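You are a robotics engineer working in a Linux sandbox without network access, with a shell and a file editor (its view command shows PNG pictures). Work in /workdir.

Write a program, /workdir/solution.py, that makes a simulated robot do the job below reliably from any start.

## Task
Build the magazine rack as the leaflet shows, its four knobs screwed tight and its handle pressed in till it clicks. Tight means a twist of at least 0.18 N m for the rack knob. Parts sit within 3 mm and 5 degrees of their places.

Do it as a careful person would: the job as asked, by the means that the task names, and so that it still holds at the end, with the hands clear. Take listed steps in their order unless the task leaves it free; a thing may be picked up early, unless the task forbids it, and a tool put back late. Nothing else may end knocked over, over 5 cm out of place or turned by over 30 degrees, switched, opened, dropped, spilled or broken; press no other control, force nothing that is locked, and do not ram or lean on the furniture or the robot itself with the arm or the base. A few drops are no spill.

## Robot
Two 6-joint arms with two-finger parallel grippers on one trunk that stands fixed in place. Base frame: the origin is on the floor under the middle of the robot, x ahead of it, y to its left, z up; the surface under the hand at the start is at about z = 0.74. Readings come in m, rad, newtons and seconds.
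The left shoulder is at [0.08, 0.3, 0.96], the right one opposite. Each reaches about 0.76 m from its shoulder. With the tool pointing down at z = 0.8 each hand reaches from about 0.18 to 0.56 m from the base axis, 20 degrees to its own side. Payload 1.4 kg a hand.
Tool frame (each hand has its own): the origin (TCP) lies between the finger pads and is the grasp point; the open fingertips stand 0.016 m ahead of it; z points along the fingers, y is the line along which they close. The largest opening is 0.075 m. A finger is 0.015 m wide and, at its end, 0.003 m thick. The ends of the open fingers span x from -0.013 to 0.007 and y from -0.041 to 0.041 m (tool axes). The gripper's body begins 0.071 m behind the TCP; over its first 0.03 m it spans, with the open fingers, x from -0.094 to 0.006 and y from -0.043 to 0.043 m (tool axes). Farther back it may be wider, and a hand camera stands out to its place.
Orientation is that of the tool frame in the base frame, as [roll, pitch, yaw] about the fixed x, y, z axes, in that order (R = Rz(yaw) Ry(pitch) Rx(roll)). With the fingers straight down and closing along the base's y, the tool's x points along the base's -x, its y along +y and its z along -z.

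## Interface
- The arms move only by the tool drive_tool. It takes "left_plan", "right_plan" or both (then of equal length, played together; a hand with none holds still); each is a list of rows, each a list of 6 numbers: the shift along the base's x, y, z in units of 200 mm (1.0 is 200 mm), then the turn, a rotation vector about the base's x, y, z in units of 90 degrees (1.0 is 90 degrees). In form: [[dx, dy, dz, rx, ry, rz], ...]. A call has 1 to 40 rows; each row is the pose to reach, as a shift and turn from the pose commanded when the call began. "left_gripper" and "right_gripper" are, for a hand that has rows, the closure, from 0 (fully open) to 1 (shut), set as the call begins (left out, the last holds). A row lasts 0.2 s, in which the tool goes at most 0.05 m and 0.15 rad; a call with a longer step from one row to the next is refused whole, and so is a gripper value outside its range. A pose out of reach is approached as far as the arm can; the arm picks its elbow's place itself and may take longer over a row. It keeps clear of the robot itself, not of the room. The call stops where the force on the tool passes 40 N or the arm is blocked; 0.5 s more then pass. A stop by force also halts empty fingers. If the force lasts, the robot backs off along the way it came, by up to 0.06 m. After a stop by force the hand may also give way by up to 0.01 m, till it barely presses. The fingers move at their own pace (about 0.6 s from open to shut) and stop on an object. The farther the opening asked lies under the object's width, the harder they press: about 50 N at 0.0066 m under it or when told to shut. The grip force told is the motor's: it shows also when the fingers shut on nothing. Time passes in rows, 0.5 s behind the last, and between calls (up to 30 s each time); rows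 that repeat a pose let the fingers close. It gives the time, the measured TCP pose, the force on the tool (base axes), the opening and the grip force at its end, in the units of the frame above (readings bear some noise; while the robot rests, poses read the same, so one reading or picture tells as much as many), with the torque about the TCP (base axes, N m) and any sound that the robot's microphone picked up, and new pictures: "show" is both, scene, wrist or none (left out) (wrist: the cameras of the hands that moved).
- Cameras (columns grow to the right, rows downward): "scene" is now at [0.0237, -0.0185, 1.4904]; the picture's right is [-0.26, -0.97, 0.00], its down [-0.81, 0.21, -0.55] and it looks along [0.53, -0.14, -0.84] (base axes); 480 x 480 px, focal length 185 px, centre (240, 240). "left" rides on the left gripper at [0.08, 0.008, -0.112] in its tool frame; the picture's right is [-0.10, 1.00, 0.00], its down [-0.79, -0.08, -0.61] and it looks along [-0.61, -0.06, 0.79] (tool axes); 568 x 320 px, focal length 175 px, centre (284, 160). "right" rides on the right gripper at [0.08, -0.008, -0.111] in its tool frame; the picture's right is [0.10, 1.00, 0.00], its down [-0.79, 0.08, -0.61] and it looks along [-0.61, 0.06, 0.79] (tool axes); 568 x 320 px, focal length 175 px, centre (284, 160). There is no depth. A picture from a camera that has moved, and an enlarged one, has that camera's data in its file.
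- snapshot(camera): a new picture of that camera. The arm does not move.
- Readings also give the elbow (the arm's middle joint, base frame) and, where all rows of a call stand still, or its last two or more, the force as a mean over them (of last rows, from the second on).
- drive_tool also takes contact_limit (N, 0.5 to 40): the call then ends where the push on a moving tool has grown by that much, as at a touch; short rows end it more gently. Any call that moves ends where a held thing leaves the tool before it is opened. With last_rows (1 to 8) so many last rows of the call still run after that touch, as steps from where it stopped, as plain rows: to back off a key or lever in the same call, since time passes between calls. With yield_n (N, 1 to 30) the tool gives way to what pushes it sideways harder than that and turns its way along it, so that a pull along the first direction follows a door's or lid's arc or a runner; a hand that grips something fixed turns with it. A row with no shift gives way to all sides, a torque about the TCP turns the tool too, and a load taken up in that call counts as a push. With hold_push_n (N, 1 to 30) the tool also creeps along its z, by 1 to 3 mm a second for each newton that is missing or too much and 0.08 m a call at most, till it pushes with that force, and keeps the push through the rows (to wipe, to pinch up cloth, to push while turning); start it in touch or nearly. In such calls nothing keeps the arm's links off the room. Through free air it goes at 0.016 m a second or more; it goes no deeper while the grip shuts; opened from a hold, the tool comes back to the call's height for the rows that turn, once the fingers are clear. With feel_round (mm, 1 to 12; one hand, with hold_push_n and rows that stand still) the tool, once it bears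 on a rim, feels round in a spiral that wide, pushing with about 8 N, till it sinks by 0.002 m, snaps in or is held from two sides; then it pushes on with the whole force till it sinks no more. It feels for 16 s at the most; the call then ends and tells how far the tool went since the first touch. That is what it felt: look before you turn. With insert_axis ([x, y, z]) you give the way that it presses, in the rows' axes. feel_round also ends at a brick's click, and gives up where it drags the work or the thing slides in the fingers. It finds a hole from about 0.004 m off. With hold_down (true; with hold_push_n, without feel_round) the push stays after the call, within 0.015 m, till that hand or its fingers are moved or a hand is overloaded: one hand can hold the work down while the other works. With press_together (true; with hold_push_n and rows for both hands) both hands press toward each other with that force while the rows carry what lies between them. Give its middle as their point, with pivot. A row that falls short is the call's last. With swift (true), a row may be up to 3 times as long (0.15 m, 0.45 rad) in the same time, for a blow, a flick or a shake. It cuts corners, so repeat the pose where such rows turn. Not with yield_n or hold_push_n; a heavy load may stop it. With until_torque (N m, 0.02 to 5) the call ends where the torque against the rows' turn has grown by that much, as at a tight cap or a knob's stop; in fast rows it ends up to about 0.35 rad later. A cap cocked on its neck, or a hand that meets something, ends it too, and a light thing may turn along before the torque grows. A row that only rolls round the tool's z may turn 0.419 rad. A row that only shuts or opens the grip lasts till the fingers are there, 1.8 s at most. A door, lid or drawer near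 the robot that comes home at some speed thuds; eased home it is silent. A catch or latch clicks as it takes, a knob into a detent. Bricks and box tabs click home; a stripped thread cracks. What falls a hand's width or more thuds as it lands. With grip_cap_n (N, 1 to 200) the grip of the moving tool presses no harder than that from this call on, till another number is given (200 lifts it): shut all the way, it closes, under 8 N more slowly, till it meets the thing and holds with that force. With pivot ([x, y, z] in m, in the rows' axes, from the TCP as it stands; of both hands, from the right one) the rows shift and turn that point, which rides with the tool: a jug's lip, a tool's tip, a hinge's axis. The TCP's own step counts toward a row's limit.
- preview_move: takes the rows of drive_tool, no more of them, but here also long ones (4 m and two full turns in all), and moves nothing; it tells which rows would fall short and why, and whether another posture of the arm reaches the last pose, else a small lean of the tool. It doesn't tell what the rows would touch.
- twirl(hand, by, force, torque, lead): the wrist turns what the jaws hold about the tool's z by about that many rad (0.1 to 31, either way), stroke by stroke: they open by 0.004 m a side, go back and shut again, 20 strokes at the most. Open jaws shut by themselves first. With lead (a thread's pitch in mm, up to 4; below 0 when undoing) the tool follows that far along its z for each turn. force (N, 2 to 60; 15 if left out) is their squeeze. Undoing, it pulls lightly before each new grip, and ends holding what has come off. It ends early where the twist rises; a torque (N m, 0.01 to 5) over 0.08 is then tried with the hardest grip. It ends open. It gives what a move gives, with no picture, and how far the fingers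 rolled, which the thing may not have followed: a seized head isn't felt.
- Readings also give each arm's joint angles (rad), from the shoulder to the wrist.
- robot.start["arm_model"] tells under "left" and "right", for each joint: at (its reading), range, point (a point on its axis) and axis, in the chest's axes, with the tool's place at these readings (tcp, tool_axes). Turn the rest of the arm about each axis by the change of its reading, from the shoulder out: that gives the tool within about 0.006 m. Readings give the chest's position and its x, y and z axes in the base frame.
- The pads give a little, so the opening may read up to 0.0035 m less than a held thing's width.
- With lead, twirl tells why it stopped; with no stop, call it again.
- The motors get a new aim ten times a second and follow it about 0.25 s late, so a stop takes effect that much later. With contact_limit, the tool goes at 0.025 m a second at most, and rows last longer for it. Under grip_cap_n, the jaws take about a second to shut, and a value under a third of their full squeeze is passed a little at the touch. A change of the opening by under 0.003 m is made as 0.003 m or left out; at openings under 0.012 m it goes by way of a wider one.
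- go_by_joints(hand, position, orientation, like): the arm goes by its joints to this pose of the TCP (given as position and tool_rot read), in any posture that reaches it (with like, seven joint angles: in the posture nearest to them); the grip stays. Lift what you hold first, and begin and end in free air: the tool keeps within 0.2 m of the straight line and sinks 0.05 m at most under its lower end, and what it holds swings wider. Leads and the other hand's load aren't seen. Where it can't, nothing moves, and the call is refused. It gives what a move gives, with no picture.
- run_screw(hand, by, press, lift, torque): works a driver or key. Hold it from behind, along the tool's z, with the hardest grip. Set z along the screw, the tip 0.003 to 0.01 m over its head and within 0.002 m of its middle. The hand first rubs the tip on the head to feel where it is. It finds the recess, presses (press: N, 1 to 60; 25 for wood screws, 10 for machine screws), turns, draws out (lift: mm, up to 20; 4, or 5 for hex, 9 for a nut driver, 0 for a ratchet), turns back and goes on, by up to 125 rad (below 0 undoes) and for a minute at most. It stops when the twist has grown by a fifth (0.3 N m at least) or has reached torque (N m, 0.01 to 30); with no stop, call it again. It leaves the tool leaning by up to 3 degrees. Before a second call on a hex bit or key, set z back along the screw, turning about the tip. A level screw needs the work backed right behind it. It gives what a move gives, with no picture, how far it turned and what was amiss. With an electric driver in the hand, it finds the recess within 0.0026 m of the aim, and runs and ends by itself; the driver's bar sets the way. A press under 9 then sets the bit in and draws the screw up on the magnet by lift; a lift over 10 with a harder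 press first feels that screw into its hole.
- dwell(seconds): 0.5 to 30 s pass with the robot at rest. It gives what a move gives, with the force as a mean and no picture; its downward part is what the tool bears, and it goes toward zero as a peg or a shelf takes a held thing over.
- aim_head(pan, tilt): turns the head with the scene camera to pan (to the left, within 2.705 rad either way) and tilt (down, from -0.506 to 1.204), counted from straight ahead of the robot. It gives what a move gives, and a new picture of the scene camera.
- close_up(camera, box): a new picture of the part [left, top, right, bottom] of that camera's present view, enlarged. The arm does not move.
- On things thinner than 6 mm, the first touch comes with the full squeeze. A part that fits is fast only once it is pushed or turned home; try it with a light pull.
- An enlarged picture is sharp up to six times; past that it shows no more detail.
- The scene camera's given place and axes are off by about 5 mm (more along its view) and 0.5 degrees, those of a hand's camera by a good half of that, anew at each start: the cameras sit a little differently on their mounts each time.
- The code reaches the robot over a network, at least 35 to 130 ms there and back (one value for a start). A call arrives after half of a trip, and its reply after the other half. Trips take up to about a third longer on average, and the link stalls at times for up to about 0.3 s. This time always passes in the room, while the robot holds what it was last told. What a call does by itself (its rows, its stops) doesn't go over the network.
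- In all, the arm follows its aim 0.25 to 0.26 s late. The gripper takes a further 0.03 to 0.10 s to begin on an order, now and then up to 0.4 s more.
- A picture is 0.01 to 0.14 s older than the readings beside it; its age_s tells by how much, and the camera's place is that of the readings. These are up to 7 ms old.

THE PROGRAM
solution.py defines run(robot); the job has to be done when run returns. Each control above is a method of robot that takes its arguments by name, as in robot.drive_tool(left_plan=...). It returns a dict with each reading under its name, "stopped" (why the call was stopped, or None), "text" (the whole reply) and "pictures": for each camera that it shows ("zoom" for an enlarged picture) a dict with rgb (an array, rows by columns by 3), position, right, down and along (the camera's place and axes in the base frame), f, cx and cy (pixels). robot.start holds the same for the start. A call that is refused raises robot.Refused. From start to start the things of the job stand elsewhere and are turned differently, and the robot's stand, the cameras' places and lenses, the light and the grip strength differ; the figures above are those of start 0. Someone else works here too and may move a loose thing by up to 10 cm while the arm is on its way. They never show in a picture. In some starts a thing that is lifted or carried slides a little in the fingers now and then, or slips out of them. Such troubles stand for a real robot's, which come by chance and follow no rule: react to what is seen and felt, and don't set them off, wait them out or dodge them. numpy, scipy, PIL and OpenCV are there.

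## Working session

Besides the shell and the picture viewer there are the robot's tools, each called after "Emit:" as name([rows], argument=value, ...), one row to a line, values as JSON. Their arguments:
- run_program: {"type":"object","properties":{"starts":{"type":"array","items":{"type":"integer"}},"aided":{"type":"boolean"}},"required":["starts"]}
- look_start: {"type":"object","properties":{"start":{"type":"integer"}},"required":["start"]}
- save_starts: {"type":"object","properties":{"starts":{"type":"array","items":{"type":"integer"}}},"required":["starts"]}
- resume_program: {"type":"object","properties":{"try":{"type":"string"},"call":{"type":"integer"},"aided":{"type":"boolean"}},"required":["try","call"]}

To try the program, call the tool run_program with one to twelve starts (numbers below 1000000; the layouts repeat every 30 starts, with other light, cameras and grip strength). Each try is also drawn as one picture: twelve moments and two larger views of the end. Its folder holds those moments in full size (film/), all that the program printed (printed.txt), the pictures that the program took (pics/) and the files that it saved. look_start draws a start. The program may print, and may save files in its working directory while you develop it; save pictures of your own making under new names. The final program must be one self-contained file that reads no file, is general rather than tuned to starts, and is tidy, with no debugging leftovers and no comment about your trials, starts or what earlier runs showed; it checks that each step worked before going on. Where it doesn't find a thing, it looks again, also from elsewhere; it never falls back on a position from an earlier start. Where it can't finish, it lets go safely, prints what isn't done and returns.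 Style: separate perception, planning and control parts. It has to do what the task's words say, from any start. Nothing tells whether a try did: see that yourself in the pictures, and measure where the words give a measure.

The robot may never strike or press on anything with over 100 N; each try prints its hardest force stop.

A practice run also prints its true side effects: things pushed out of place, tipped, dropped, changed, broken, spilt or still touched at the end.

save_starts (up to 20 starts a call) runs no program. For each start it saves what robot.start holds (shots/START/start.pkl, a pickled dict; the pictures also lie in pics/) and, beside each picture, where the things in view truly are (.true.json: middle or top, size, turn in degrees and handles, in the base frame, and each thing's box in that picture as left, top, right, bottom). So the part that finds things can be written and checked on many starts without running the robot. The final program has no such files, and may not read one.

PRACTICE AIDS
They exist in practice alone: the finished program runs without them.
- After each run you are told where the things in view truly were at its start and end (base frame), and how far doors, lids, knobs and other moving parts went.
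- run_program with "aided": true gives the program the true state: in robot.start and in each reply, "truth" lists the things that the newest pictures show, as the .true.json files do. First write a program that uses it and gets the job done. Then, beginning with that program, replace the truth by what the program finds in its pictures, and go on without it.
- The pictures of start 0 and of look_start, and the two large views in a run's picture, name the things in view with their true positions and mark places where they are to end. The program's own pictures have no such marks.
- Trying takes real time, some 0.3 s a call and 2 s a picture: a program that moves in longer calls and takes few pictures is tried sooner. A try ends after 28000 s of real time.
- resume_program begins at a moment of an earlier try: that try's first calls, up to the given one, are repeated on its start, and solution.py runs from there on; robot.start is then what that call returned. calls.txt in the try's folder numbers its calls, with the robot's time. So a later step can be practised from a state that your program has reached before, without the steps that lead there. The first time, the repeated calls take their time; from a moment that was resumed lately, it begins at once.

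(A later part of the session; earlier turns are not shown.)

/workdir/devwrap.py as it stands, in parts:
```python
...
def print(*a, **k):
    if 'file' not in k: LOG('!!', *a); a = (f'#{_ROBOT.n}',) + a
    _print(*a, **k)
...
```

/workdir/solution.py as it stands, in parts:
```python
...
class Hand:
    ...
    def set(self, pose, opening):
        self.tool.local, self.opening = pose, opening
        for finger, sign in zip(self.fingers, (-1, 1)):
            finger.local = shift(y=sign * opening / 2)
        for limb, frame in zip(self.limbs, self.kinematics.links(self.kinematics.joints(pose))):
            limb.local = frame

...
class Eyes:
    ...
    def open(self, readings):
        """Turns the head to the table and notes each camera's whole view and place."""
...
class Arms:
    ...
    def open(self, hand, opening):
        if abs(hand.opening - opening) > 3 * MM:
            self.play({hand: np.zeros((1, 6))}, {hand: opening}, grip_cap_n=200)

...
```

```bash
cd /workdir && for s in 202 217; do ls runs/039_start$s/pics | grep -v json | tail -6; done; cat v.py; head -c 600 runs/039_start202/calls.txt; ls runs/039_start202
```

```text
992_right.png
994_zoom.png
995_zoom.png
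996_right.png
998_zoom.png
999_zoom.png
957_right.png
969_right.png
970_zoom.png
971_zoom.png
972_zoom.png
973_left.png
"""v.py RUN N [scale] [panels]: restack a fit picture into pics/m.png"""
import cv2,sys,numpy as np
ims=[]
for n in sys.argv[2].split(','):
    a=cv2.imread(f'runs/{sys.argv[1]}/fits/{n}.jpg'); W=a.shape[1]; ns=next(k for k in range(5) if (W-720*k)%852==0)
    ps=[cv2.resize(a[:,720*k:720*k+720],(480,480),interpolation=cv2.INTER_AREA) for k in range(ns)]+[a[:480,x:x+852] for x in range(720*ns,W,852)]
    if len(sys.argv)>4: ps=[ps[int(c)] for c in sys.argv[4] if int(c)<len(ps)]
    ims.append(np.hstack(ps))
W=max(i.shape[1] for i in ims); a=np.vstack([cv2.copyMakeBorder(i,0,0,0,W-i.shape[1],0) for i in ims]); s=float(sys.argv[3]) if len(sys.argv)>3 else .7
cv2.imwrite('pics/m.png',cv2.resize(a,None,fx=s,fy=s,interpolation=cv2.INTER_AREA))
1 1.2 s aim_head
2 2.5 s drive_tool
3 5.0 s drive_tool
4 8.9 s drive_tool
5 9.1 s close_up
6 9.2 s close_up
7 11.9 s close_up
8 14.8 s close_up
9 17.4 s close_up
10 20.8 s close_up
11 24.5 s close_up
12 24.8 s close_up
13 25.1 s close_up
14 25.3 s close_up
15 25.6 s close_up
16 25.8 s close_up
17 26.0 s close_up
18 26.1 s close_up
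19 26.3 s close_up
20 26.4 s close_up
21 31.5 s drive_tool
22 31.7 s close_up
23 31.9 s snapshot
24 36.0 s drive_tool
25 39.9 s drive_tool
26 40.9 s drive_tool
27 41.1 s close_up
28 41.4 s snapshot
29 45.4 s drive_tool
30 49.1 s drive_tool
31 54.0 s drive_tool
32 54.calls.txt
film
film.png
pics
printed.txt
solution.py
```

View /workdir/runs/039_start217/film.png

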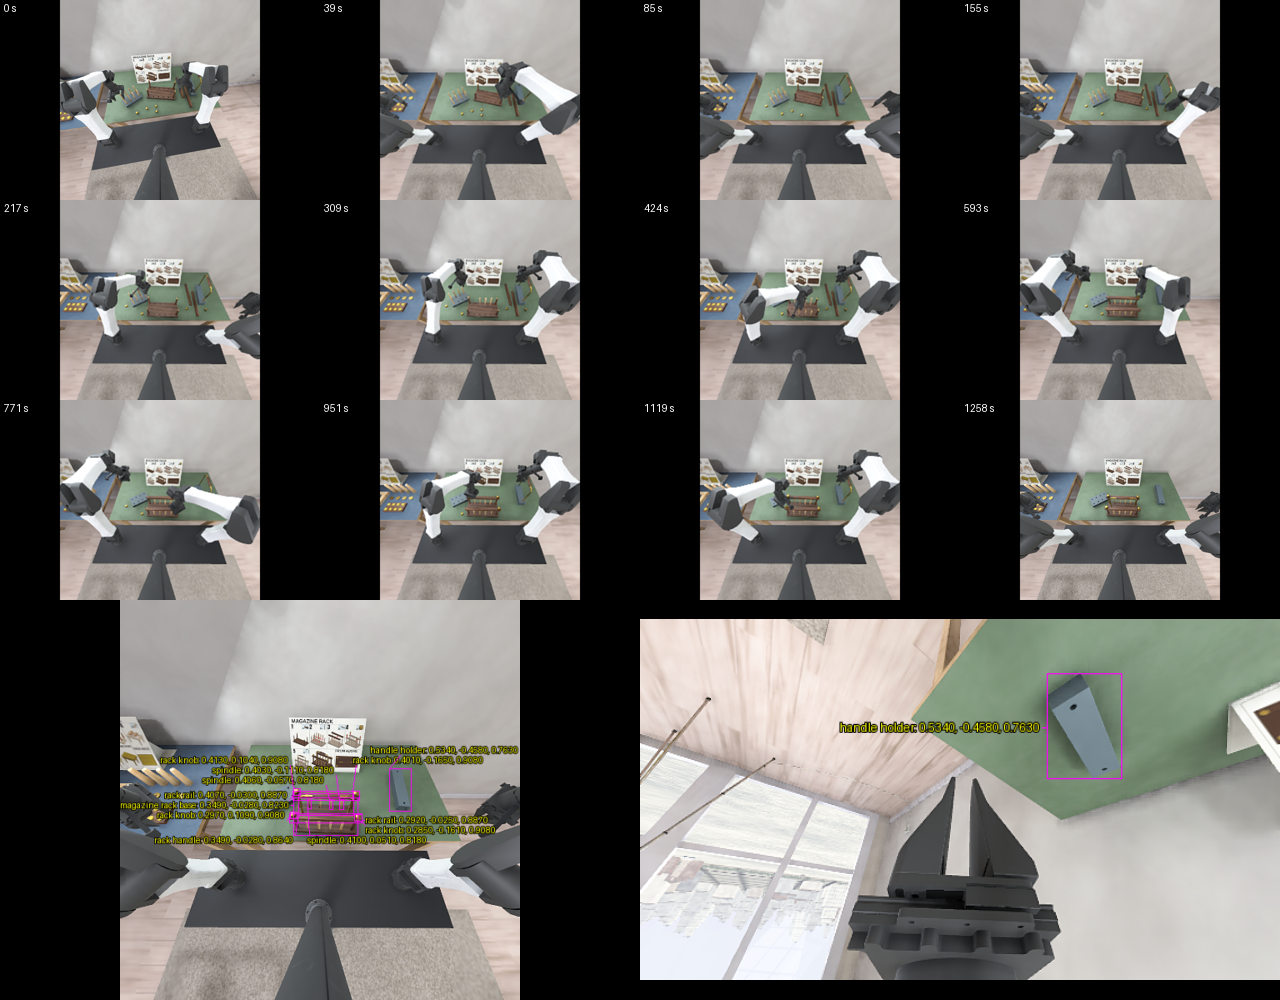

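```bash
cd /workdir && cat > exp/last.py <<'E'
import cv2,sys,glob,os,numpy as np
rows=[]
for r in sys.argv[1:]:
    fs=sorted(glob.glob(f'runs/{r}/pics/*.png'),key=lambda f:int(os.path.basename(f).split('_')[0]))[-3:]
    print(r,[os.path.basename(f) for f in fs])
    ims=[cv2.imread(f) for f in fs]; rows.append(np.hstack([cv2.resize(i,(int(i.shape[1]*360/i.shape[0]),360)) for i in ims]))
W=max(r.shape[1] for r in rows); cv2.imwrite('pics/m.png',np.vstack([cv2.copyMakeBorder(r,0,0,0,W-r.shape[1],0) for r in rows]))
E
./py exp/last.py 039_start202 039_start217
```

```text
039_start202 ['1030_zoom.png', '1031_zoom.png', '1032_left.png']
039_start217 ['971_zoom.png', '972_zoom.png', '973_left.png']
```

View /workdir/pics/m.png

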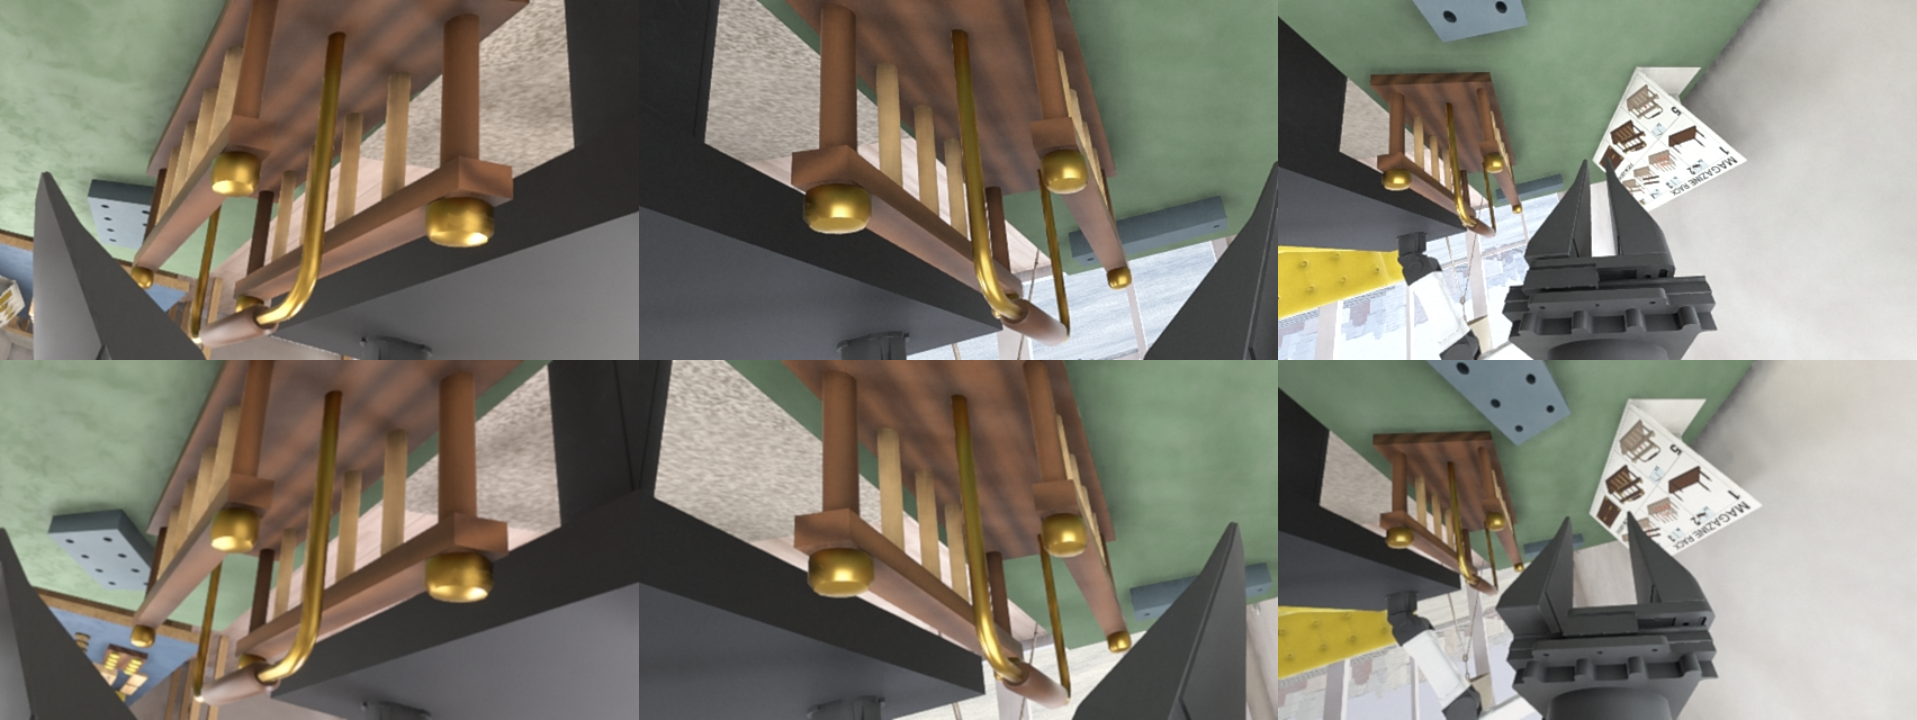

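```bash
cd /workdir && sed -n 1,60p solution.py && grep -nE "truth|LOG|CHECK|STEP\(|open\(.*['\"]|pickle|imwrite|savez|TODO|debug" solution.py | head; echo ---; grep -n "print(" solution.py; echo ---; ./py - <<'E'
import ast,re
s=open('solution.py').read(); t=ast.parse(s)
names=set()
for n in ast.walk(t):
    if isinstance(n,(ast.FunctionDef,ast.ClassDef)): names.add(n.name)
    if isinstance(n,(ast.Import,ast.ImportFrom)): names|={(a.asname or a.name).split('.')[0] for a in n.names}
    if isinstance(n,ast.Name) and isinstance(n.ctx,ast.Store): names.add(n.id)
print('used once:',[n for n in names if len(re.findall(r'\b'+n+r'\b',s))<2])
E
echo ---; grep -nE "^# [A-Z]+$|^# [A-Z]{4,}" solution.py; grep -nE "^(POST_X|ROW_Y|SEATS|POSTS|SPINDLE_X|LEG_X)" solution.py
```

```text
"""Builds the magazine rack: base, eight spindles, two rails, four knobs, handle.

The file has five parts:
  MODELS      shapes of the parts and of the hands, and the arms' kinematics
  PERCEPTION  finds the things by colour and fits their outlines in the pictures
  PLANNING    chooses grips, places and paths that are in reach and clear
  CONTROL     drives the arms, correcting their readings by what the cameras show
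  JOB         the leaflet's steps, each checked before the next

Poses are 4 x 4 matrices, twists are (shift, rotation vector), units are m, rad and N.
"""
import itertools
import re
from collections import Counter
from contextlib import suppress
from dataclasses import dataclass

import cv2
import numpy as np
from scipy.sparse.csgraph import dijkstra
from scipy.spatial import ConvexHull
from scipy.spatial.distance import cdist
from scipy.spatial.transform import Rotation

# =============================================================================
# MODELS
# =============================================================================

MM = 0.001
DEG = np.pi / 180
UP = np.array([0.0, 0.0, 1.0])
TABLE_Z = 0.74


class Trouble(Exception):
    """A step did not work; it may be tried again."""


class NoPlan(Trouble):
    """Nothing that the hands could do is in reach and clear."""


def shift(x=0.0, y=0.0, z=0.0):
    pose = np.eye(4)
    pose[:3, 3] = x, y, z
    return pose


def turn(x=0.0, y=0.0, z=0.0):
    pose = np.eye(4)
    pose[:3, :3] = cv2.Rodrigues(np.array([x, y, z], float))[0]
    return pose


def spins(count):
    return [turn(z=2 * np.pi * k / count) for k in range(count)]


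def raised(pose, height):
    return shift(z=height) @ pose
---
859:def footprint(pose, size, margin=0.0):
909:        table = footprint(world.table.pose, world.table.shape.size, -4 * MM)
928:            best[self.hidden_by([footprint(poses[-1], size, 8 * MM)])] = 0
973:    patches = top.blobs(top.masks[WHITE] & top.hidden_by([footprint(table.pose, table.shape.size, -0.02)]), 6 * MM)
1089:        return [self.view(camera, footprint(on_table(0.55, y), (0.7, 0.66, 0))) for y in (0.32, -0.36)]
1237:        flat = footprint(seat, (length, width, 0), np.array([0.02, 0.02, 0]))[:, :2]
1448:    return min(beside, 4 * (4 * MM + world.inset(footprint(pose, BASE_SIZE)).min()))
2053:                print(f"Trouble while trying to {name}: {trouble}.")
2202:                print(f"Trouble while letting go: {trouble}.")
2204:            print(f"Not done: {name}" + f" ({count} times)" * (count > 1))
---
used once: []
---
26:# MODELS
518:# PERCEPTION
1266:# PLANNING
1856:# CONTROL
1998:# JOB
271:ROW_Y, POST_X, LEG_X = 0.058, 0.135, 0.110
276:POSTS = [(x, y) for x in (-POST_X, POST_X) for y in (-ROW_Y, ROW_Y)]
323:SEATS = {SPINDLE: [shift(x, y, HOLE_FLOOR) for x, y in SPINDLE_HOLES],
```

```bash
cd /workdir && grep -oE "#.*" solution.py | grep -v "====" | cut -c1-150
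```

```text
# MODELS
# ---- The kit. Each part has its origin under its middle and x along its length.
# Where the parts go, in the base's frame. With its x to the robot's left, the far row comes first.
# ---- The hand, in its tool frame.
# Cuts through a finger: z, the x of its far edge and its thickness; the near edge is straight.
# The housing, the wrist, the camera and the camera's bracket, by opposite corners.
# The upper arm, the forearm and the wrist link as rods: start, end and radius.
# where the load was taken from
# the poses at which it has failed to take a part since it last took one
# The front edge of the plate that the arms stand on, and the head's pole.
# PERCEPTION
# Colours as log(R/G), log(B/G) and log(G), less those of the table top, scaled by their usual spread.
# GREEN
# WALNUT
# BEECH
# BRASS
# BLUE
# BLACK
# HOLE
# WHITE
# UNKNOWN
# of its middle over the table
# of its middle in the thing's frame
# the ways in which the thing may lie, the usual one first
# how much its shading counts, beside its outline, in telling them apart
# ---- The whole table
# ---- The hands
# PLANNING
# ---- The base
# ---- Taking and placing the parts
# between the pads
# of the fingers as they come and go
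# frees it from its holder or seat
# the motions that leave it the same
# tool poses in its frame, each after its cost
# its points that have to meet their holes or studs
# how high over its seat they meet them
# how far aside they may be and still go in
# the heights over its seat that it is pushed toward, one after the other
# under this height over its seat it has gone in
# for parts that have fallen over
# of a knob's like turns
# ---- Knobs and rails that have fallen
# ---- The knobs
# ---- The handle
# CONTROL
# metres a row
# variances of an aim, in those of a reading
# JOB
# Where to aim, in units of a part's play, as one try after another fails to go in.
# Twists as read. The least has the 0.18 N m asked for, the wrist's friction and the reading's scatter in it.
# ---- Getting ready, and getting out of trouble
# ---- Taking and placing
# ---- Step 1: the base
# ---- Steps 2 and 3: the spindles and the rails
# ---- Step 4: the knobs
# ---- Step 5: the handle
# this may stop as the grip leaves the fingertips
```

Emit:
run_program(starts=[240,242,243,245,246,248,250,251,253,254,257,259], aided=false)

```text
start 240: the program ran to its end; ended at 1251 s after 928 calls; force stops 0; side effects: none; picture: runs/040_start240/film.png
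truly, at the start (base frame, m): magazine rack base middle [0.455, -0.1, 0.823], turned -90.0 degrees; spindle middle [0.506, 0.286, 0.817], turned -128.0 degrees; spindle middle [0.476, 0.248, 0.817], turned -128.0 degrees; spindle middle [0.447, 0.211, 0.817], turned -128.0 degrees; spindle middle [0.417, 0.173, 0.817], turned -128.0 degrees; spindle middle [0.553, 0.249, 0.817], turned -128.0 degrees; spindle middle [0.523, 0.211, 0.817], turned -128.0 degrees; spindle middle [0.494, 0.173, 0.817], turned -128.0 degrees; spindle middle [0.464, 0.136, 0.817], turned -128.0 degrees; rack rail middle [0.422, -0.305, 0.75], turned 1.0 degrees; rack rail middle [0.471, -0.379, 0.75], turned 0.0 degrees; rack knob middle [0.304, 0.178, 0.751], turned 12.0 degrees; rack knob middle [0.298, 0.074, 0.751], turned 49.0 degrees; rack knob middle [0.309, -0.1, 0.751], turned 73.0 degrees; rack knob middle [0.619, -0.15, 0.751], turned -166.0 degrees; rack handle middle [0.509, -0.458, 0.861], turned -8.0 degrees
truly, at the end (base frame, m): magazine rack base middle [0.339, -0.056, 0.823], turned -93.0 degrees; spindle middle [0.278, -0.135, 0.818], turned 132.0 degrees; spindle middle [0.28, -0.081, 0.818], turned -168.0 degrees; spindle middle [0.401, 0.022, 0.818], turned -123.0 degrees; spindle middle [0.396, -0.086, 0.818], turned -107.0 degrees; spindle middle [0.285, 0.027, 0.818], turned 147.0 degrees; spindle middle [0.283, -0.027, 0.818], turned -62.0 degrees; spindle middle [0.398, -0.032, 0.818], turned -63.0 degrees; spindle middle [0.394, -0.14, 0.818], turned -168.0 degrees; rack rail middle [0.398, -0.06, 0.887], turned 87.0 degrees; rack rail middle [0.282, -0.054, 0.887], turned 87.0 degrees; rack knob middle [0.403, 0.076, 0.908], turned 32.0 degrees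; rack knob middle [0.287, 0.081, 0.908], turned -156.0 degrees; rack knob middle [0.275, -0.188, 0.908], turned 64.0 degrees; rack knob middle [0.391, -0.194, 0.908], turned -87.0 degrees; rack handle middle [0.339, -0.056, 0.864], turned 87.0 degrees
Trouble while trying to place the base: the knob is no longer where it was.

start 242: the program ran to its end; ended at 1270 s after 941 calls; force stops 0; side effects: none; picture: runs/040_start242/film.png
truly, at the start (base frame, m): magazine rack base middle [0.569, 0.012, 0.823], turned -84.0 degrees; spindle middle [0.455, 0.385, 0.817], turned -122.0 degrees; spindle middle [0.429, 0.345, 0.817], turned -122.0 degrees; spindle middle [0.403, 0.304, 0.817], turned -122.0 degrees; spindle middle [0.378, 0.264, 0.817], turned -122.0 degrees; spindle middle [0.505, 0.353, 0.817], turned -122.0 degrees; spindle middle [0.48, 0.313, 0.817], turned -122.0 degrees; spindle middle [0.454, 0.272, 0.817], turned -122.0 degrees; spindle middle [0.428, 0.232, 0.817], turned -122.0 degrees; rack rail middle [0.459, -0.191, 0.75], turned -2.0 degrees; rack rail middle [0.468, -0.271, 0.75], turned -2.0 degrees; rack knob middle [0.422, -0.098, 0.751], turned 84.0 degrees; rack knob middle [0.395, -0.032, 0.751], turned 111.0 degrees; rack knob middle [0.336, 0.058, 0.751], turned -169.0 degrees; rack knob middle [0.369, -0.098, 0.751], turned -89.0 degrees; rack handle middle [0.486, -0.381, 0.861], turned 21.0 degrees
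truly, at the end (base frame, m): magazine rack base middle [0.331, 0.018, 0.823], turned -90.0 degrees; spindle middle [0.273, -0.063, 0.818], turned 120.0 degrees; spindle middle [0.273, -0.009, 0.818], turned -165.0 degrees; spindle middle [0.389, 0.099, 0.818], turned -121.0 degrees; spindle middle [0.389, -0.009, 0.818], turned -46.0 degrees; spindle middle [0.273, 0.045, 0.818], turned -165.0 degrees; spindle middle [0.273, 0.099, 0.818], turned 150.0 degrees; spindle middle [0.389, 0.045, 0.818], turned -60.0 degrees; spindle middle [0.388, -0.064, 0.818], turned -90.0 degrees; rack rail middle [0.388, 0.018, 0.887], turned 90.0 degrees; rack rail middle [0.273, 0.018, 0.887], turned 90.0 degrees; rack knob middle [0.388, -0.118, 0.908], turned 138.0 degrees; rack knob middle [0.389, 0.152, 0.908], turned -139.0 degrees; rack knob middle [0.273, 0.153, 0.908], turned -132.0 degrees; rack knob middle [0.272, -0.117, 0.908], turned -22.0 degrees; rack handle middle [0.331, 0.018, 0.864], turned 90.0 degrees

start 243: the program ran to its end; ended at 1230 s after 889 calls; force stops 0; side effects: none; picture: runs/040_start243/film.png
truly, at the start (base frame, m): magazine rack base middle [0.509, -0.018, 0.823], turned 96.0 degrees; spindle middle [0.465, 0.395, 0.817], turned -65.0 degrees; spindle middle [0.485, 0.351, 0.817], turned -65.0 degrees; spindle middle [0.506, 0.308, 0.817], turned -65.0 degrees; spindle middle [0.527, 0.265, 0.817], turned -65.0 degrees; spindle middle [0.519, 0.421, 0.817], turned -65.0 degrees; spindle middle [0.54, 0.377, 0.817], turned -65.0 degrees; spindle middle [0.56, 0.334, 0.817], turned -65.0 degrees; spindle middle [0.581, 0.291, 0.817], turned -65.0 degrees; rack rail middle [0.495, -0.215, 0.75], turned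 0.0 degrees; rack rail middle [0.501, -0.314, 0.75], turned 2.0 degrees; rack knob middle [0.461, 0.183, 0.751], turned -155.0 degrees; rack knob middle [0.321, 0.181, 0.751], turned 29.0 degrees; rack knob middle [0.365, 0.043, 0.751], turned 81.0 degrees; rack knob middle [0.378, -0.058, 0.751], turned -60.0 degrees; rack handle middle [0.436, -0.385, 0.861], turned 2.0 degrees
truly, at the end (base frame, m): magazine rack base middle [0.376, 0.001, 0.823], turned 90.0 degrees; spindle middle [0.435, 0.082, 0.818], turned -165.0 degrees; spindle middle [0.435, 0.027, 0.818], turned -45.0 degrees; spindle middle [0.434, -0.026, 0.818], turned -45.0 degrees; spindle middle [0.434, -0.081, 0.818], turned -75.0 degrees; spindle middle [0.318, -0.081, 0.818], turned 120.0 degrees; spindle middle [0.319, -0.026, 0.818], turned -90.0 degrees; spindle middle [0.319, 0.028, 0.818], turned -150.0 degrees; spindle middle [0.319, 0.081, 0.818], turned -135.0 degrees; rack rail middle [0.435, 0.0, 0.887], turned 90.0 degrees; rack rail middle [0.319, 0.001, 0.887], turned 90.0 degrees; rack knob middle [0.318, 0.136, 0.908], turned -175.0 degrees; rack knob middle [0.434, 0.135, 0.908], turned 127.0 degrees; rack knob middle [0.434, -0.135, 0.908], turned 45.0 degrees; rack knob middle [0.318, -0.134, 0.908], turned 6.0 degrees; rack handle middle [0.376, 0.001, 0.864], turned 90.0 degrees

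start 245: the program ran to its end; ended at 1303 s after 962 calls; force stops 0; side effects: none; picture: runs/040_start245/film.png
truly, at the start (base frame, m): magazine rack base middle [0.539, 0.0, 0.823], turned 79.0 degrees; spindle middle [0.491, 0.414, 0.817], turned -121.0 degrees; spindle middle [0.467, 0.373, 0.817], turned -121.0 degrees; spindle middle [0.442, 0.332, 0.817], turned -121.0 degrees; spindle middle [0.417, 0.291, 0.817], turned -121.0 degrees; spindle middle [0.543, 0.383, 0.817], turned -121.0 degrees; spindle middle [0.518, 0.342, 0.817], turned -121.0 degrees; spindle middle [0.493, 0.301, 0.817], turned -121.0 degrees; spindle middle [0.468, 0.26, 0.817], turned -121.0 degrees; rack rail middle [0.502, -0.211, 0.75], turned -1.0 degrees; rack rail middle [0.409, -0.28, 0.75], turned 6.0 degrees; rack knob middle [0.37, 0.161, 0.751], turned -122.0 degrees; rack knob middle [0.278, -0.129, 0.751], turned -123.0 degrees; rack knob middle [0.319, 0.165, 0.751], turned -98.0 degrees; rack knob middle [0.389, -0.151, 0.751], turned 66.0 degrees; rack handle middle [0.576, -0.382, 0.861], turned -10.0 degrees
truly, at the end (base frame, m): magazine rack base middle [0.339, -0.008, 0.823], turned 87.0 degrees; spindle middle [0.279, -0.032, 0.818], turned -168.0 degrees; spindle middle [0.401, 0.07, 0.818], turned -124.0 degrees; spindle middle [0.395, -0.038, 0.818], turned -48.0 degrees; spindle middle [0.286, 0.076, 0.818], turned 131.0 degrees; spindle middle [0.282, 0.022, 0.818], turned -48.0 degrees; spindle middle [0.398, 0.015, 0.818], turned -63.0 degrees; spindle middle [0.392, -0.092, 0.818], turned 177.0 degrees; rack rail middle [0.397, -0.011, 0.887], turned 87.0 degrees; rack rail middle [0.281, -0.005, 0.887],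 turned 87.0 degrees; rack knob middle [0.404, 0.124, 0.908], turned -163.0 degrees; rack knob middle [0.273, -0.139, 0.908], turned -71.0 degrees; rack knob middle [0.288, 0.13, 0.908], turned -79.0 degrees; rack knob middle [0.389, -0.146, 0.908], turned 57.0 degrees; rack handle middle [0.339, -0.008, 0.864], turned 87.0 degrees; spindle holder middle [0.48, 0.337, 0.756], turned -121.0 degrees

start 246: the program ran to its end; ended at 1290 s after 934 calls; force stops 0; side effects: none; picture: runs/040_start246/film.png
truly, at the start (base frame, m): magazine rack base middle [0.483, 0.046, 0.823], turned -69.0 degrees; spindle middle [0.399, 0.438, 0.817], turned -76.0 degrees; spindle middle [0.411, 0.391, 0.817], turned -76.0 degrees; spindle middle [0.423, 0.345, 0.817], turned -76.0 degrees; spindle middle [0.435, 0.298, 0.817], turned -76.0 degrees; spindle middle [0.457, 0.453, 0.817], turned -76.0 degrees; spindle middle [0.469, 0.406, 0.817], turned -76.0 degrees; spindle middle [0.481, 0.36, 0.817], turned -76.0 degrees; spindle middle [0.493, 0.313, 0.817], turned -76.0 degrees; rack rail middle [0.413, -0.166, 0.75], turned -3.0 degrees; rack rail middle [0.453, -0.219, 0.75], turned 0.0 degrees; rack knob middle [0.299, 0.282, 0.751], turned -142.0 degrees; rack knob middle [0.284, 0.346, 0.751], turned 125.0 degrees; rack knob middle [0.313, -0.018, 0.751], turned 19.0 degrees; rack knob middle [0.285, 0.181, 0.751], turned 101.0 degrees; rack handle middle [0.459, -0.345, 0.861], turned 27.0 degrees
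truly, at the end (base frame, m): magazine rack base middle [0.322, 0.043, 0.823], turned -90.0 degrees; spindle middle [0.265, 0.016, 0.818], turned -105.0 degrees; spindle middle [0.265, -0.038, 0.818], turned -105.0 degrees; spindle middle [0.381, 0.07, 0.818], turned -45.0 degrees; spindle middle [0.381, -0.038, 0.818], turned -105.0 degrees; spindle middle [0.265, 0.124, 0.818], turned -180.0 degrees; spindle middle [0.265, 0.07, 0.818], turned -44.0 degrees; spindle middle [0.38, 0.124, 0.818], turned -120.0 degrees; spindle middle [0.38, 0.016, 0.818], turned -45.0 degrees; rack rail middle [0.265, 0.042, 0.887], turned 90.0 degrees; rack rail middle [0.38, 0.043, 0.887], turned 90.0 degrees; rack knob middle [0.38, 0.178, 0.908], turned -148.0 degrees; rack knob middle [0.264, 0.178, 0.908], turned 104.0 degrees; rack knob middle [0.381, -0.092, 0.908], turned 66.0 degrees; rack knob middle [0.265, -0.092, 0.908], turned -172.0 degrees; rack handle middle [0.322, 0.043, 0.864], turned 90.0 degrees
Trouble while trying to place the base: the knob slipped out of the fingers.

start 248: the program ran to its end; ended at 1234 s after 955 calls; force stops 0; side effects: none; picture: runs/040_start248/film.png
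truly, at the start (base frame, m): magazine rack base middle [0.591, -0.08, 0.823], turned -96.0 degrees; spindle middle [0.532, 0.313, 0.817], turned -117.0 degrees; spindle middle [0.51, 0.271, 0.817], turned -117.0 degrees; spindle middle [0.488, 0.228, 0.817], turned -117.0 degrees; spindle middle [0.466, 0.185, 0.817], turned -117.0 degrees; spindle middle [0.586, 0.286, 0.817], turned -117.0 degrees; spindle middle [0.564, 0.243, 0.817], turned -117.0 degrees; spindle middle [0.542, 0.201, 0.817], turned -117.0 degrees; spindle middle [0.52, 0.158, 0.817], turned -117.0 degrees; rack rail middle [0.551, -0.323, 0.75], turned 174.0 degrees; rack rail middle [0.563, -0.384, 0.75], turned 1.0 degrees; rack knob middle [0.375, -0.248, 0.751], turned -109.0 degrees; rack knob middle [0.45, -0.209, 0.751], turned -1.0 degrees; rack knob middle [0.397, -0.017, 0.751], turned -179.0 degrees; rack knob middle [0.414, -0.15, 0.751], turned 23.0 degrees; rack handle middle [0.563, -0.493, 0.861], turned 16.0 degrees
truly, at the end (base frame, m): magazine rack base middle [0.414, -0.033, 0.823], turned -90.0 degrees; spindle middle [0.356, -0.061, 0.818], turned -120.0 degrees; spindle middle [0.356, -0.114, 0.818], turned -104.0 degrees; spindle middle [0.471, 0.048, 0.818], turned -105.0 degrees; spindle middle [0.472, -0.06, 0.818], turned -134.0 degrees; spindle middle [0.355, 0.048, 0.818], turned 166.0 degrees; spindle middle [0.356, -0.006, 0.818], turned -180.0 degrees; spindle middle [0.472, -0.006, 0.818], turned -135.0 degrees; spindle middle [0.473, -0.114, 0.818], turned -165.0 degrees; rack rail middle [0.471, -0.032, 0.887], turned -90.0 degrees; rack rail middle [0.356, -0.034, 0.887], turned 90.0 degrees; rack knob middle [0.473, -0.168, 0.908], turned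 7.0 degrees; rack knob middle [0.357, -0.169, 0.908], turned -37.0 degrees; rack knob middle [0.355, 0.101, 0.908], turned 173.0 degrees; rack knob middle [0.471, 0.102, 0.908], turned 79.0 degrees; rack handle middle [0.414, -0.033, 0.864], turned 90.0 degrees
Trouble while trying to screw a knob tight: the knob is no longer where it was.

start 250: the program ran to its end; ended at 1229 s after 943 calls; force stops 0; side effects: none; picture: runs/040_start250/film.png
truly, at the start (base frame, m): magazine rack base middle [0.466, 0.05, 0.823], turned -88.0 degrees; spindle middle [0.478, 0.448, 0.817], turned -115.0 degrees; spindle middle [0.458, 0.404, 0.817], turned -115.0 degrees; spindle middle [0.437, 0.361, 0.817], turned -115.0 degrees; spindle middle [0.417, 0.317, 0.817], turned -115.0 degrees; spindle middle [0.532, 0.422, 0.817], turned -115.0 degrees; spindle middle [0.512, 0.379, 0.817], turned -115.0 degrees; spindle middle [0.492, 0.335, 0.817], turned -115.0 degrees; spindle middle [0.471, 0.292, 0.817], turned -115.0 degrees; rack rail middle [0.474, -0.183, 0.75], turned -180.0 degrees; rack rail middle [0.435, -0.245, 0.75], turned -1.0 degrees; rack knob middle [0.317, 0.346, 0.751], turned -153.0 degrees; rack knob middle [0.328, 0.167, 0.751], turned -83.0 degrees; rack knob middle [0.275, -0.165, 0.751], turned 156.0 degrees; rack knob middle [0.306, 0.084, 0.751], turned 140.0 degrees; rack handle middle [0.546, -0.35, 0.861], turned -16.0 degrees
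truly, at the end (base frame, m): magazine rack base middle [0.334, 0.025, 0.823], turned -91.0 degrees; spindle middle [0.275, -0.055, 0.818], turned 120.0 degrees; spindle middle [0.276, -0.001, 0.818], turned -166.0 degrees; spindle middle [0.393, 0.105, 0.818], turned -121.0 degrees; spindle middle [0.391, -0.004, 0.818], turned -46.0 degrees; spindle middle [0.277, 0.107, 0.818], turned 134.0 degrees; spindle middle [0.277, 0.052, 0.818], turned -106.0 degrees; spindle middle [0.392, 0.051, 0.818], turned -61.0 degrees; spindle middle [0.391, -0.057, 0.818], turned -91.0 degrees; rack rail middle [0.391, 0.023, 0.887], turned -91.0 degrees; rack rail middle [0.277, 0.025, 0.887], turned 89.0 degrees; rack knob middle [0.394, 0.159, 0.908], turned -176.0 degrees; rack knob middle [0.278, 0.161, 0.908], turned -4.0 degrees; rack knob middle [0.274, -0.109, 0.908], turned -63.0 degrees; rack knob middle [0.39, -0.111, 0.908], turned 147.0 degrees; rack handle middle [0.334, 0.025, 0.864], turned 89.0 degrees

start 251: the program ran to its end; ended at 1237 s after 956 calls; force stops 0; side effects: none; picture: runs/040_start251/film.png
truly, at the start (base frame, m): magazine rack base middle [0.589, -0.033, 0.823], turned -92.0 degrees; spindle middle [0.46, 0.352, 0.817], turned -88.0 degrees; spindle middle [0.461, 0.304, 0.817], turned -88.0 degrees; spindle middle [0.463, 0.256, 0.817], turned -88.0 degrees; spindle middle [0.464, 0.208, 0.817], turned -88.0 degrees; spindle middle [0.519, 0.354, 0.817], turned -88.0 degrees; spindle middle [0.521, 0.306, 0.817], turned -88.0 degrees; spindle middle [0.523, 0.258, 0.817], turned -88.0 degrees; spindle middle [0.524, 0.21, 0.817], turned -88.0 degrees; rack rail middle [0.49, -0.247, 0.75], turned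 -5.0 degrees; rack rail middle [0.513, -0.365, 0.75], turned -3.0 degrees; rack knob middle [0.404, -0.106, 0.751], turned -153.0 degrees; rack knob middle [0.464, 0.153, 0.751], turned -3.0 degrees; rack knob middle [0.349, -0.023, 0.751], turned 150.0 degrees; rack knob middle [0.371, 0.041, 0.751], turned -42.0 degrees; rack handle middle [0.518, -0.442, 0.861], turned 1.0 degrees
truly, at the end (base frame, m): magazine rack base middle [0.377, -0.007, 0.823], turned -91.0 degrees; spindle middle [0.319, -0.033, 0.818], turned -106.0 degrees; spindle middle [0.318, -0.088, 0.818], turned -106.0 degrees; spindle middle [0.435, 0.018, 0.818], turned -46.0 degrees; spindle middle [0.434, -0.09, 0.818], turned -76.0 degrees; spindle middle [0.321, 0.074, 0.818], turned 179.0 degrees; spindle middle [0.32, 0.021, 0.818], turned -46.0 degrees; spindle middle [0.437, 0.072, 0.818], turned -121.0 degrees; spindle middle [0.435, -0.036, 0.818], turned -46.0 degrees; rack rail middle [0.435, -0.009, 0.887], turned 89.0 degrees; rack rail middle [0.32, -0.007, 0.887], turned 89.0 degrees; rack knob middle [0.322, 0.129, 0.908], turned 79.0 degrees; rack knob middle [0.438, 0.126, 0.908], turned -115.0 degrees; rack knob middle [0.316, -0.141, 0.908], turned -157.0 degrees; rack knob middle [0.432, -0.144, 0.908], turned -63.0 degrees; rack handle middle [0.377, -0.007, 0.864], turned 89.0 degrees

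start 253: the program ran to its end; ended at 1420 s after 1132 calls; force stops 0; side effects: none; picture: runs/040_start253/film.png
truly, at the start (base frame, m): magazine rack base middle [0.552, -0.007, 0.823], turned -85.0 degrees; spindle middle [0.453, 0.362, 0.817], turned -88.0 degrees; spindle middle [0.454, 0.314, 0.817], turned -88.0 degrees; spindle middle [0.456, 0.266, 0.817], turned -88.0 degrees; spindle middle [0.457, 0.218, 0.817], turned -88.0 degrees; spindle middle [0.513, 0.364, 0.817], turned -88.0 degrees; spindle middle [0.514, 0.316, 0.817], turned -88.0 degrees; spindle middle [0.516, 0.268, 0.817], turned -88.0 degrees; spindle middle [0.517, 0.22, 0.817], turned -88.0 degrees; rack rail middle [0.457, -0.214, 0.75], turned -1.0 degrees; rack rail middle [0.528, -0.295, 0.75], turned 172.0 degrees; rack knob middle [0.319, 0.032, 0.751], turned 129.0 degrees; rack knob middle [0.384, 0.359, 0.751], turned -41.0 degrees; rack knob middle [0.339, -0.106, 0.751], turned -121.0 degrees; rack knob middle [0.428, 0.065, 0.751], turned -79.0 degrees; rack handle middle [0.503, -0.409, 0.861], turned -13.0 degrees
truly, at the end (base frame, m): magazine rack base middle [0.375, 0.003, 0.823], turned -89.0 degrees; spindle middle [0.318, -0.025, 0.818], turned -104.0 degrees; spindle middle [0.319, -0.079, 0.818], turned -120.0 degrees; spindle middle [0.433, 0.031, 0.818], turned -44.0 degrees; spindle middle [0.435, -0.076, 0.818], turned -74.0 degrees; spindle middle [0.316, 0.083, 0.818], turned -179.0 degrees; spindle middle [0.317, 0.029, 0.818], turned -44.0 degrees; spindle middle [0.431, 0.085, 0.818], turned -118.0 degrees; spindle middle [0.434, -0.023, 0.818], turned -44.0 degrees; rack rail middle [0.433, 0.005, 0.887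], turned 91.0 degrees; rack rail middle [0.317, 0.002, 0.887], turned -89.0 degrees; rack knob middle [0.436, -0.13, 0.908], turned 168.0 degrees; rack knob middle [0.314, 0.137, 0.908], turned -49.0 degrees; rack knob middle [0.32, -0.133, 0.908], turned -67.0 degrees; rack knob middle [0.43, 0.139, 0.908], turned -85.0 degrees; rack handle middle [0.375, 0.003, 0.864], turned 91.0 degrees
Trouble while trying to set a rail: the rail is no longer where it was.
Trouble while trying to screw a knob tight: the knob does not go in.

start 254: the program ran to its end; ended at 1315 s after 997 calls; force stops 0; side effects: none; picture: runs/040_start254/film.png
truly, at the start (base frame, m): magazine rack base middle [0.525, -0.063, 0.823], turned -94.0 degrees; spindle middle [0.46, 0.359, 0.817], turned -96.0 degrees; spindle middle [0.455, 0.311, 0.817], turned -96.0 degrees; spindle middle [0.45, 0.263, 0.817], turned -96.0 degrees; spindle middle [0.445, 0.215, 0.817], turned -96.0 degrees; spindle middle [0.52, 0.352, 0.817], turned -96.0 degrees; spindle middle [0.515, 0.304, 0.817], turned -96.0 degrees; spindle middle [0.509, 0.257, 0.817], turned -96.0 degrees; spindle middle [0.504, 0.209, 0.817], turned -96.0 degrees; rack rail middle [0.466, -0.278, 0.75], turned -2.0 degrees; rack rail middle [0.495, -0.327, 0.75], turned 0.0 degrees; rack knob middle [0.578, 0.133, 0.751], turned -122.0 degrees; rack knob middle [0.38, -0.156, 0.751], turned 93.0 degrees; rack knob middle [0.396, -0.1, 0.751], turned -98.0 degrees; rack knob middle [0.333, -0.211, 0.751], turned 47.0 degrees; rack handle middle [0.507, -0.457, 0.861], turned 34.0 degrees
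truly, at the end (base frame, m): magazine rack base middle [0.376, -0.003, 0.823], turned -91.0 degrees; spindle middle [0.318, -0.03, 0.818], turned -133.0 degrees; spindle middle [0.317, -0.084, 0.818], turned -127.0 degrees; spindle middle [0.435, 0.023, 0.818], turned -46.0 degrees; spindle middle [0.434, -0.031, 0.818], turned -60.0 degrees; spindle middle [0.32, 0.079, 0.818], turned 144.0 degrees; spindle middle [0.319, 0.024, 0.818], turned -108.0 degrees; spindle middle [0.435, 0.077, 0.818], turned -132.0 degrees; spindle middle [0.433, -0.085, 0.818], turned -177.0 degrees; rack rail middle [0.434, -0.004, 0.887], turned 89.0 degrees; rack rail middle [0.319, -0.003, 0.887], turned 89.0 degrees; rack knob middle [0.32, 0.133, 0.908], turned -87.0 degrees; rack knob middle [0.317, -0.137, 0.908], turned 116.0 degrees; rack knob middle [0.436, 0.131, 0.908], turned -125.0 degrees; rack knob middle [0.433, -0.139, 0.908], turned 158.0 degrees; rack handle middle [0.376, -0.003, 0.864], turned 89.0 degrees
Trouble while trying to place the base: the knob is no longer where it was.
Trouble while trying to place the base: the left hand's camera does not show what it should.

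start 257: the program ran to its end; ended at 1299 s after 882 calls; force stops 0; side effects: none; picture: runs/040_start257/film.png
truly, at the start (base frame, m): magazine rack base middle [0.535, -0.026, 0.823], turned -85.0 degrees; spindle middle [0.491, 0.424, 0.817], turned -113.0 degrees; spindle middle [0.472, 0.38, 0.817], turned -113.0 degrees; spindle middle [0.454, 0.336, 0.817], turned -113.0 degrees; spindle middle [0.435, 0.291, 0.817], turned -113.0 degrees; spindle middle [0.546, 0.4, 0.817], turned -113.0 degrees; spindle middle [0.528, 0.356, 0.817], turned -113.0 degrees; spindle middle [0.509, 0.312, 0.817], turned -113.0 degrees; spindle middle [0.49, 0.268, 0.817], turned -113.0 degrees; rack rail middle [0.504, -0.231, 0.75], turned 3.0 degrees; rack rail middle [0.495, -0.277, 0.75], turned 0.0 degrees; rack knob middle [0.539, 0.204, 0.751], turned 171.0 degrees; rack knob middle [0.343, 0.107, 0.751], turned -15.0 degrees; rack knob middle [0.413, 0.184, 0.751], turned 21.0 degrees; rack knob middle [0.38, -0.099, 0.751], turned -46.0 degrees; rack handle middle [0.443, -0.381, 0.861], turned -8.0 degrees
truly, at the end (base frame, m): magazine rack base middle [0.369, 0.005, 0.823], turned -91.0 degrees; spindle middle [0.31, -0.075, 0.818], turned 119.0 degrees; spindle middle [0.31, -0.021, 0.818], turned -165.0 degrees; spindle middle [0.428, 0.086, 0.818], turned -121.0 degrees; spindle middle [0.426, -0.022, 0.818], turned -46.0 degrees; spindle middle [0.312, 0.087, 0.818], turned 164.0 degrees; spindle middle [0.311, 0.033, 0.818], turned -121.0 degrees; spindle middle [0.427, 0.032, 0.818], turned -61.0 degrees; spindle middle [0.425, -0.076, 0.818], turned -166.0 degrees; rack rail middle [0.426, 0.005, 0.887], turned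 89.0 degrees; rack rail middle [0.311, 0.006, 0.887], turned 89.0 degrees; rack knob middle [0.429, 0.139, 0.908], turned 179.0 degrees; rack knob middle [0.308, -0.129, 0.908], turned -67.0 degrees; rack knob middle [0.313, 0.141, 0.908], turned -79.0 degrees; rack knob middle [0.424, -0.13, 0.908], turned 7.0 degrees; rack handle middle [0.369, 0.005, 0.864], turned 89.0 degrees

start 259: the program ran to its end; ended at 1183 s after 899 calls; force stops 0; side effects: none; picture: runs/040_start259/film.png
truly, at the start (base frame, m): magazine rack base middle [0.485, 0.016, 0.823], turned -99.0 degrees; spindle middle [0.423, 0.333, 0.817], turned -68.0 degrees; spindle middle [0.441, 0.289, 0.817], turned -68.0 degrees; spindle middle [0.459, 0.244, 0.817], turned -68.0 degrees; spindle middle [0.479, 0.356, 0.817], turned -68.0 degrees; spindle middle [0.497, 0.311, 0.817], turned -68.0 degrees; spindle middle [0.514, 0.267, 0.817], turned -68.0 degrees; rack rail middle [0.542, -0.21, 0.75], turned -180.0 degrees; rack rail middle [0.558, -0.264, 0.75], turned -2.0 degrees; rack knob middle [0.328, 0.151, 0.751], turned -4.0 degrees; rack knob middle [0.334, 0.064, 0.751], turned 63.0 degrees; rack knob middle [0.334, 0.235, 0.751], turned 144.0 degrees; rack knob middle [0.339, -0.179, 0.751], turned 112.0 degrees; rack handle middle [0.439, -0.395, 0.861], turned -28.0 degrees; handle holder middle [0.439, -0.395, 0.763], turned -28.0 degrees; spindle holder middle [0.46, 0.322, 0.756], turned -68.0 degrees
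truly, at the end (base frame, m): magazine rack base middle [0.38, 0.0, 0.823], turned -93.0 degrees; spindle middle [0.32, -0.024, 0.818], turned -108.0 degrees; spindle middle [0.317, -0.077, 0.818], turned -108.0 degrees; spindle middle [0.439, 0.024, 0.818], turned -48.0 degrees; spindle middle [0.433, -0.084, 0.818], turned -78.0 degrees; spindle middle [0.326, 0.084, 0.818], turned -168.0 degrees; spindle middle [0.323, 0.03, 0.818], turned -48.0 degrees; spindle middle [0.442, 0.078, 0.818], turned -123.0 degrees; spindle middle [0.436, -0.03, 0.818], turned -48.0 degrees; rack rail middle [0.438, -0.002, 0.887], turned -93.0 degrees; rack rail middle [0.322, 0.003, 0.887], turned 87.0 degrees; rack knob middle [0.43, -0.138, 0.908], turned 16.0 degrees; rack knob middle [0.329, 0.138, 0.908], turned 95.0 degrees; rack knob middle [0.445, 0.132, 0.908], turned 149.0 degrees; rack knob middle [0.314, -0.131, 0.908], turned -151.0 degrees; rack handle middle [0.38, 0.0, 0.864], turned 87.0 degrees
```

```bash
cd /workdir && ./py exp/last.py 040_start245 040_start253 && grep -n "does not show what" -B22 -A4 src/p3_map.py | head -90; ./py - <<'E'
import re
L=[l.split() for l in open('runs/040_start253/calls.txt')]
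s=''.join({'drive_tool':'d','close_up':'c','snapshot':'s'}.get(l[3],'?') for l in L)
for i in range(500,len(s),100): print(i,L[i][1],s[i:i+100])
E
```

```text
040_start245 ['1016_zoom.png', '1017_zoom.png', '1018_left.png']
040_start253 ['1186_zoom.png', '1187_zoom.png', '1188_left.png']
339-        views = [self.view(hand.camera, tips)]
340-        fit = Fit(views, hand.fingers, hand.bodies(), {hand.camera: freedom(3 * MM, 0.3 * DEG)})
341-        if fit.share() < 0.55:
342-            fit.undo()
343-
344-    def look(self, hand, freedoms=None, details=()):
345-        """Finds a hand's true pose in its camera's picture, along with other free frames.
346-
347-        Each of the details, a camera and some points, adds an enlarged picture.
348-        """
349-        views = [self.view(camera, points) for camera, points in (*details, (hand.camera, None))]
350-        readings = {other: view.reading @ inverse(self.mounts[other.side])
351-                    for view in views for other in self.world.hands.values() if view.camera is other.camera}
352-        spreads = {}
353-        for other, reading in readings.items():
354-            spreads[other.tool] = self.calibrations[other.side].spread(reading)
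355-            other.set(self.calibrations[other.side].true_pose(reading), other.opening)
356-        fit = self.fit(views, {**spreads, **(freedoms or {})}, tries=3 if details else 8)
357-        standing = [body for body in self.world.things() if not body.rides_on(hand.tool)]
358-        found, expected = fit.counts(standing, views[-1])
359-        if found < 0.4 * expected - 4:
360-            fit.undo()
361:            raise Trouble(f"the {hand.side} hand's camera does not show what it should")
362-        for other, reading in readings.items():
363-            self.calibrations[other.side].learn(reading, *fit.result(other.tool))
364-        return fit
365-
500 612.0 csdddddsdsdcccsdcccsdcccsdddddcccsddcccsdcccsddcccsdcccsddcccsdcccsddcccsdcccsdcccsdddddsddsddsddsdd
600 701.4 sddsddsddsddsddsddsddsddsdddddddddddcsddcsdddddsdsdcccsdddcccsdcccsdcccsdddddsddsddsddsddsddsddsddsd
700 885.9 dsddsddsddsddsdddddddddddddddddcsdcsddddsdsdsdcccsddcccsdcccsddcccsdddcccsdcccsdcccsddcccsdcccsddccc
800 990.6 sdcccsdcccsdddcccsddcccsddcccsdcccsddcccsdddcccsdcccsdcccsdddcccsdcccsdddccdsdsdsdcccsddcccsdcccsddc
900 1054.5 ccsdcccsdddddsdddsddsddsddsddsddsddsddsddsddsddsddsddsddddddddddddcsdcsddddsdsdcccsdcccsddcccsdcccsd
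1000 1209.2 ddddsddsddsddsddsddsddsddsddsddsddsddsddsddsddsddsddsddddddddddcsddcsddddsddccsddccsddddccsdccsdccsd
1100 1382.9 ddccsddcsddcsddddddddddddscccsdd
```

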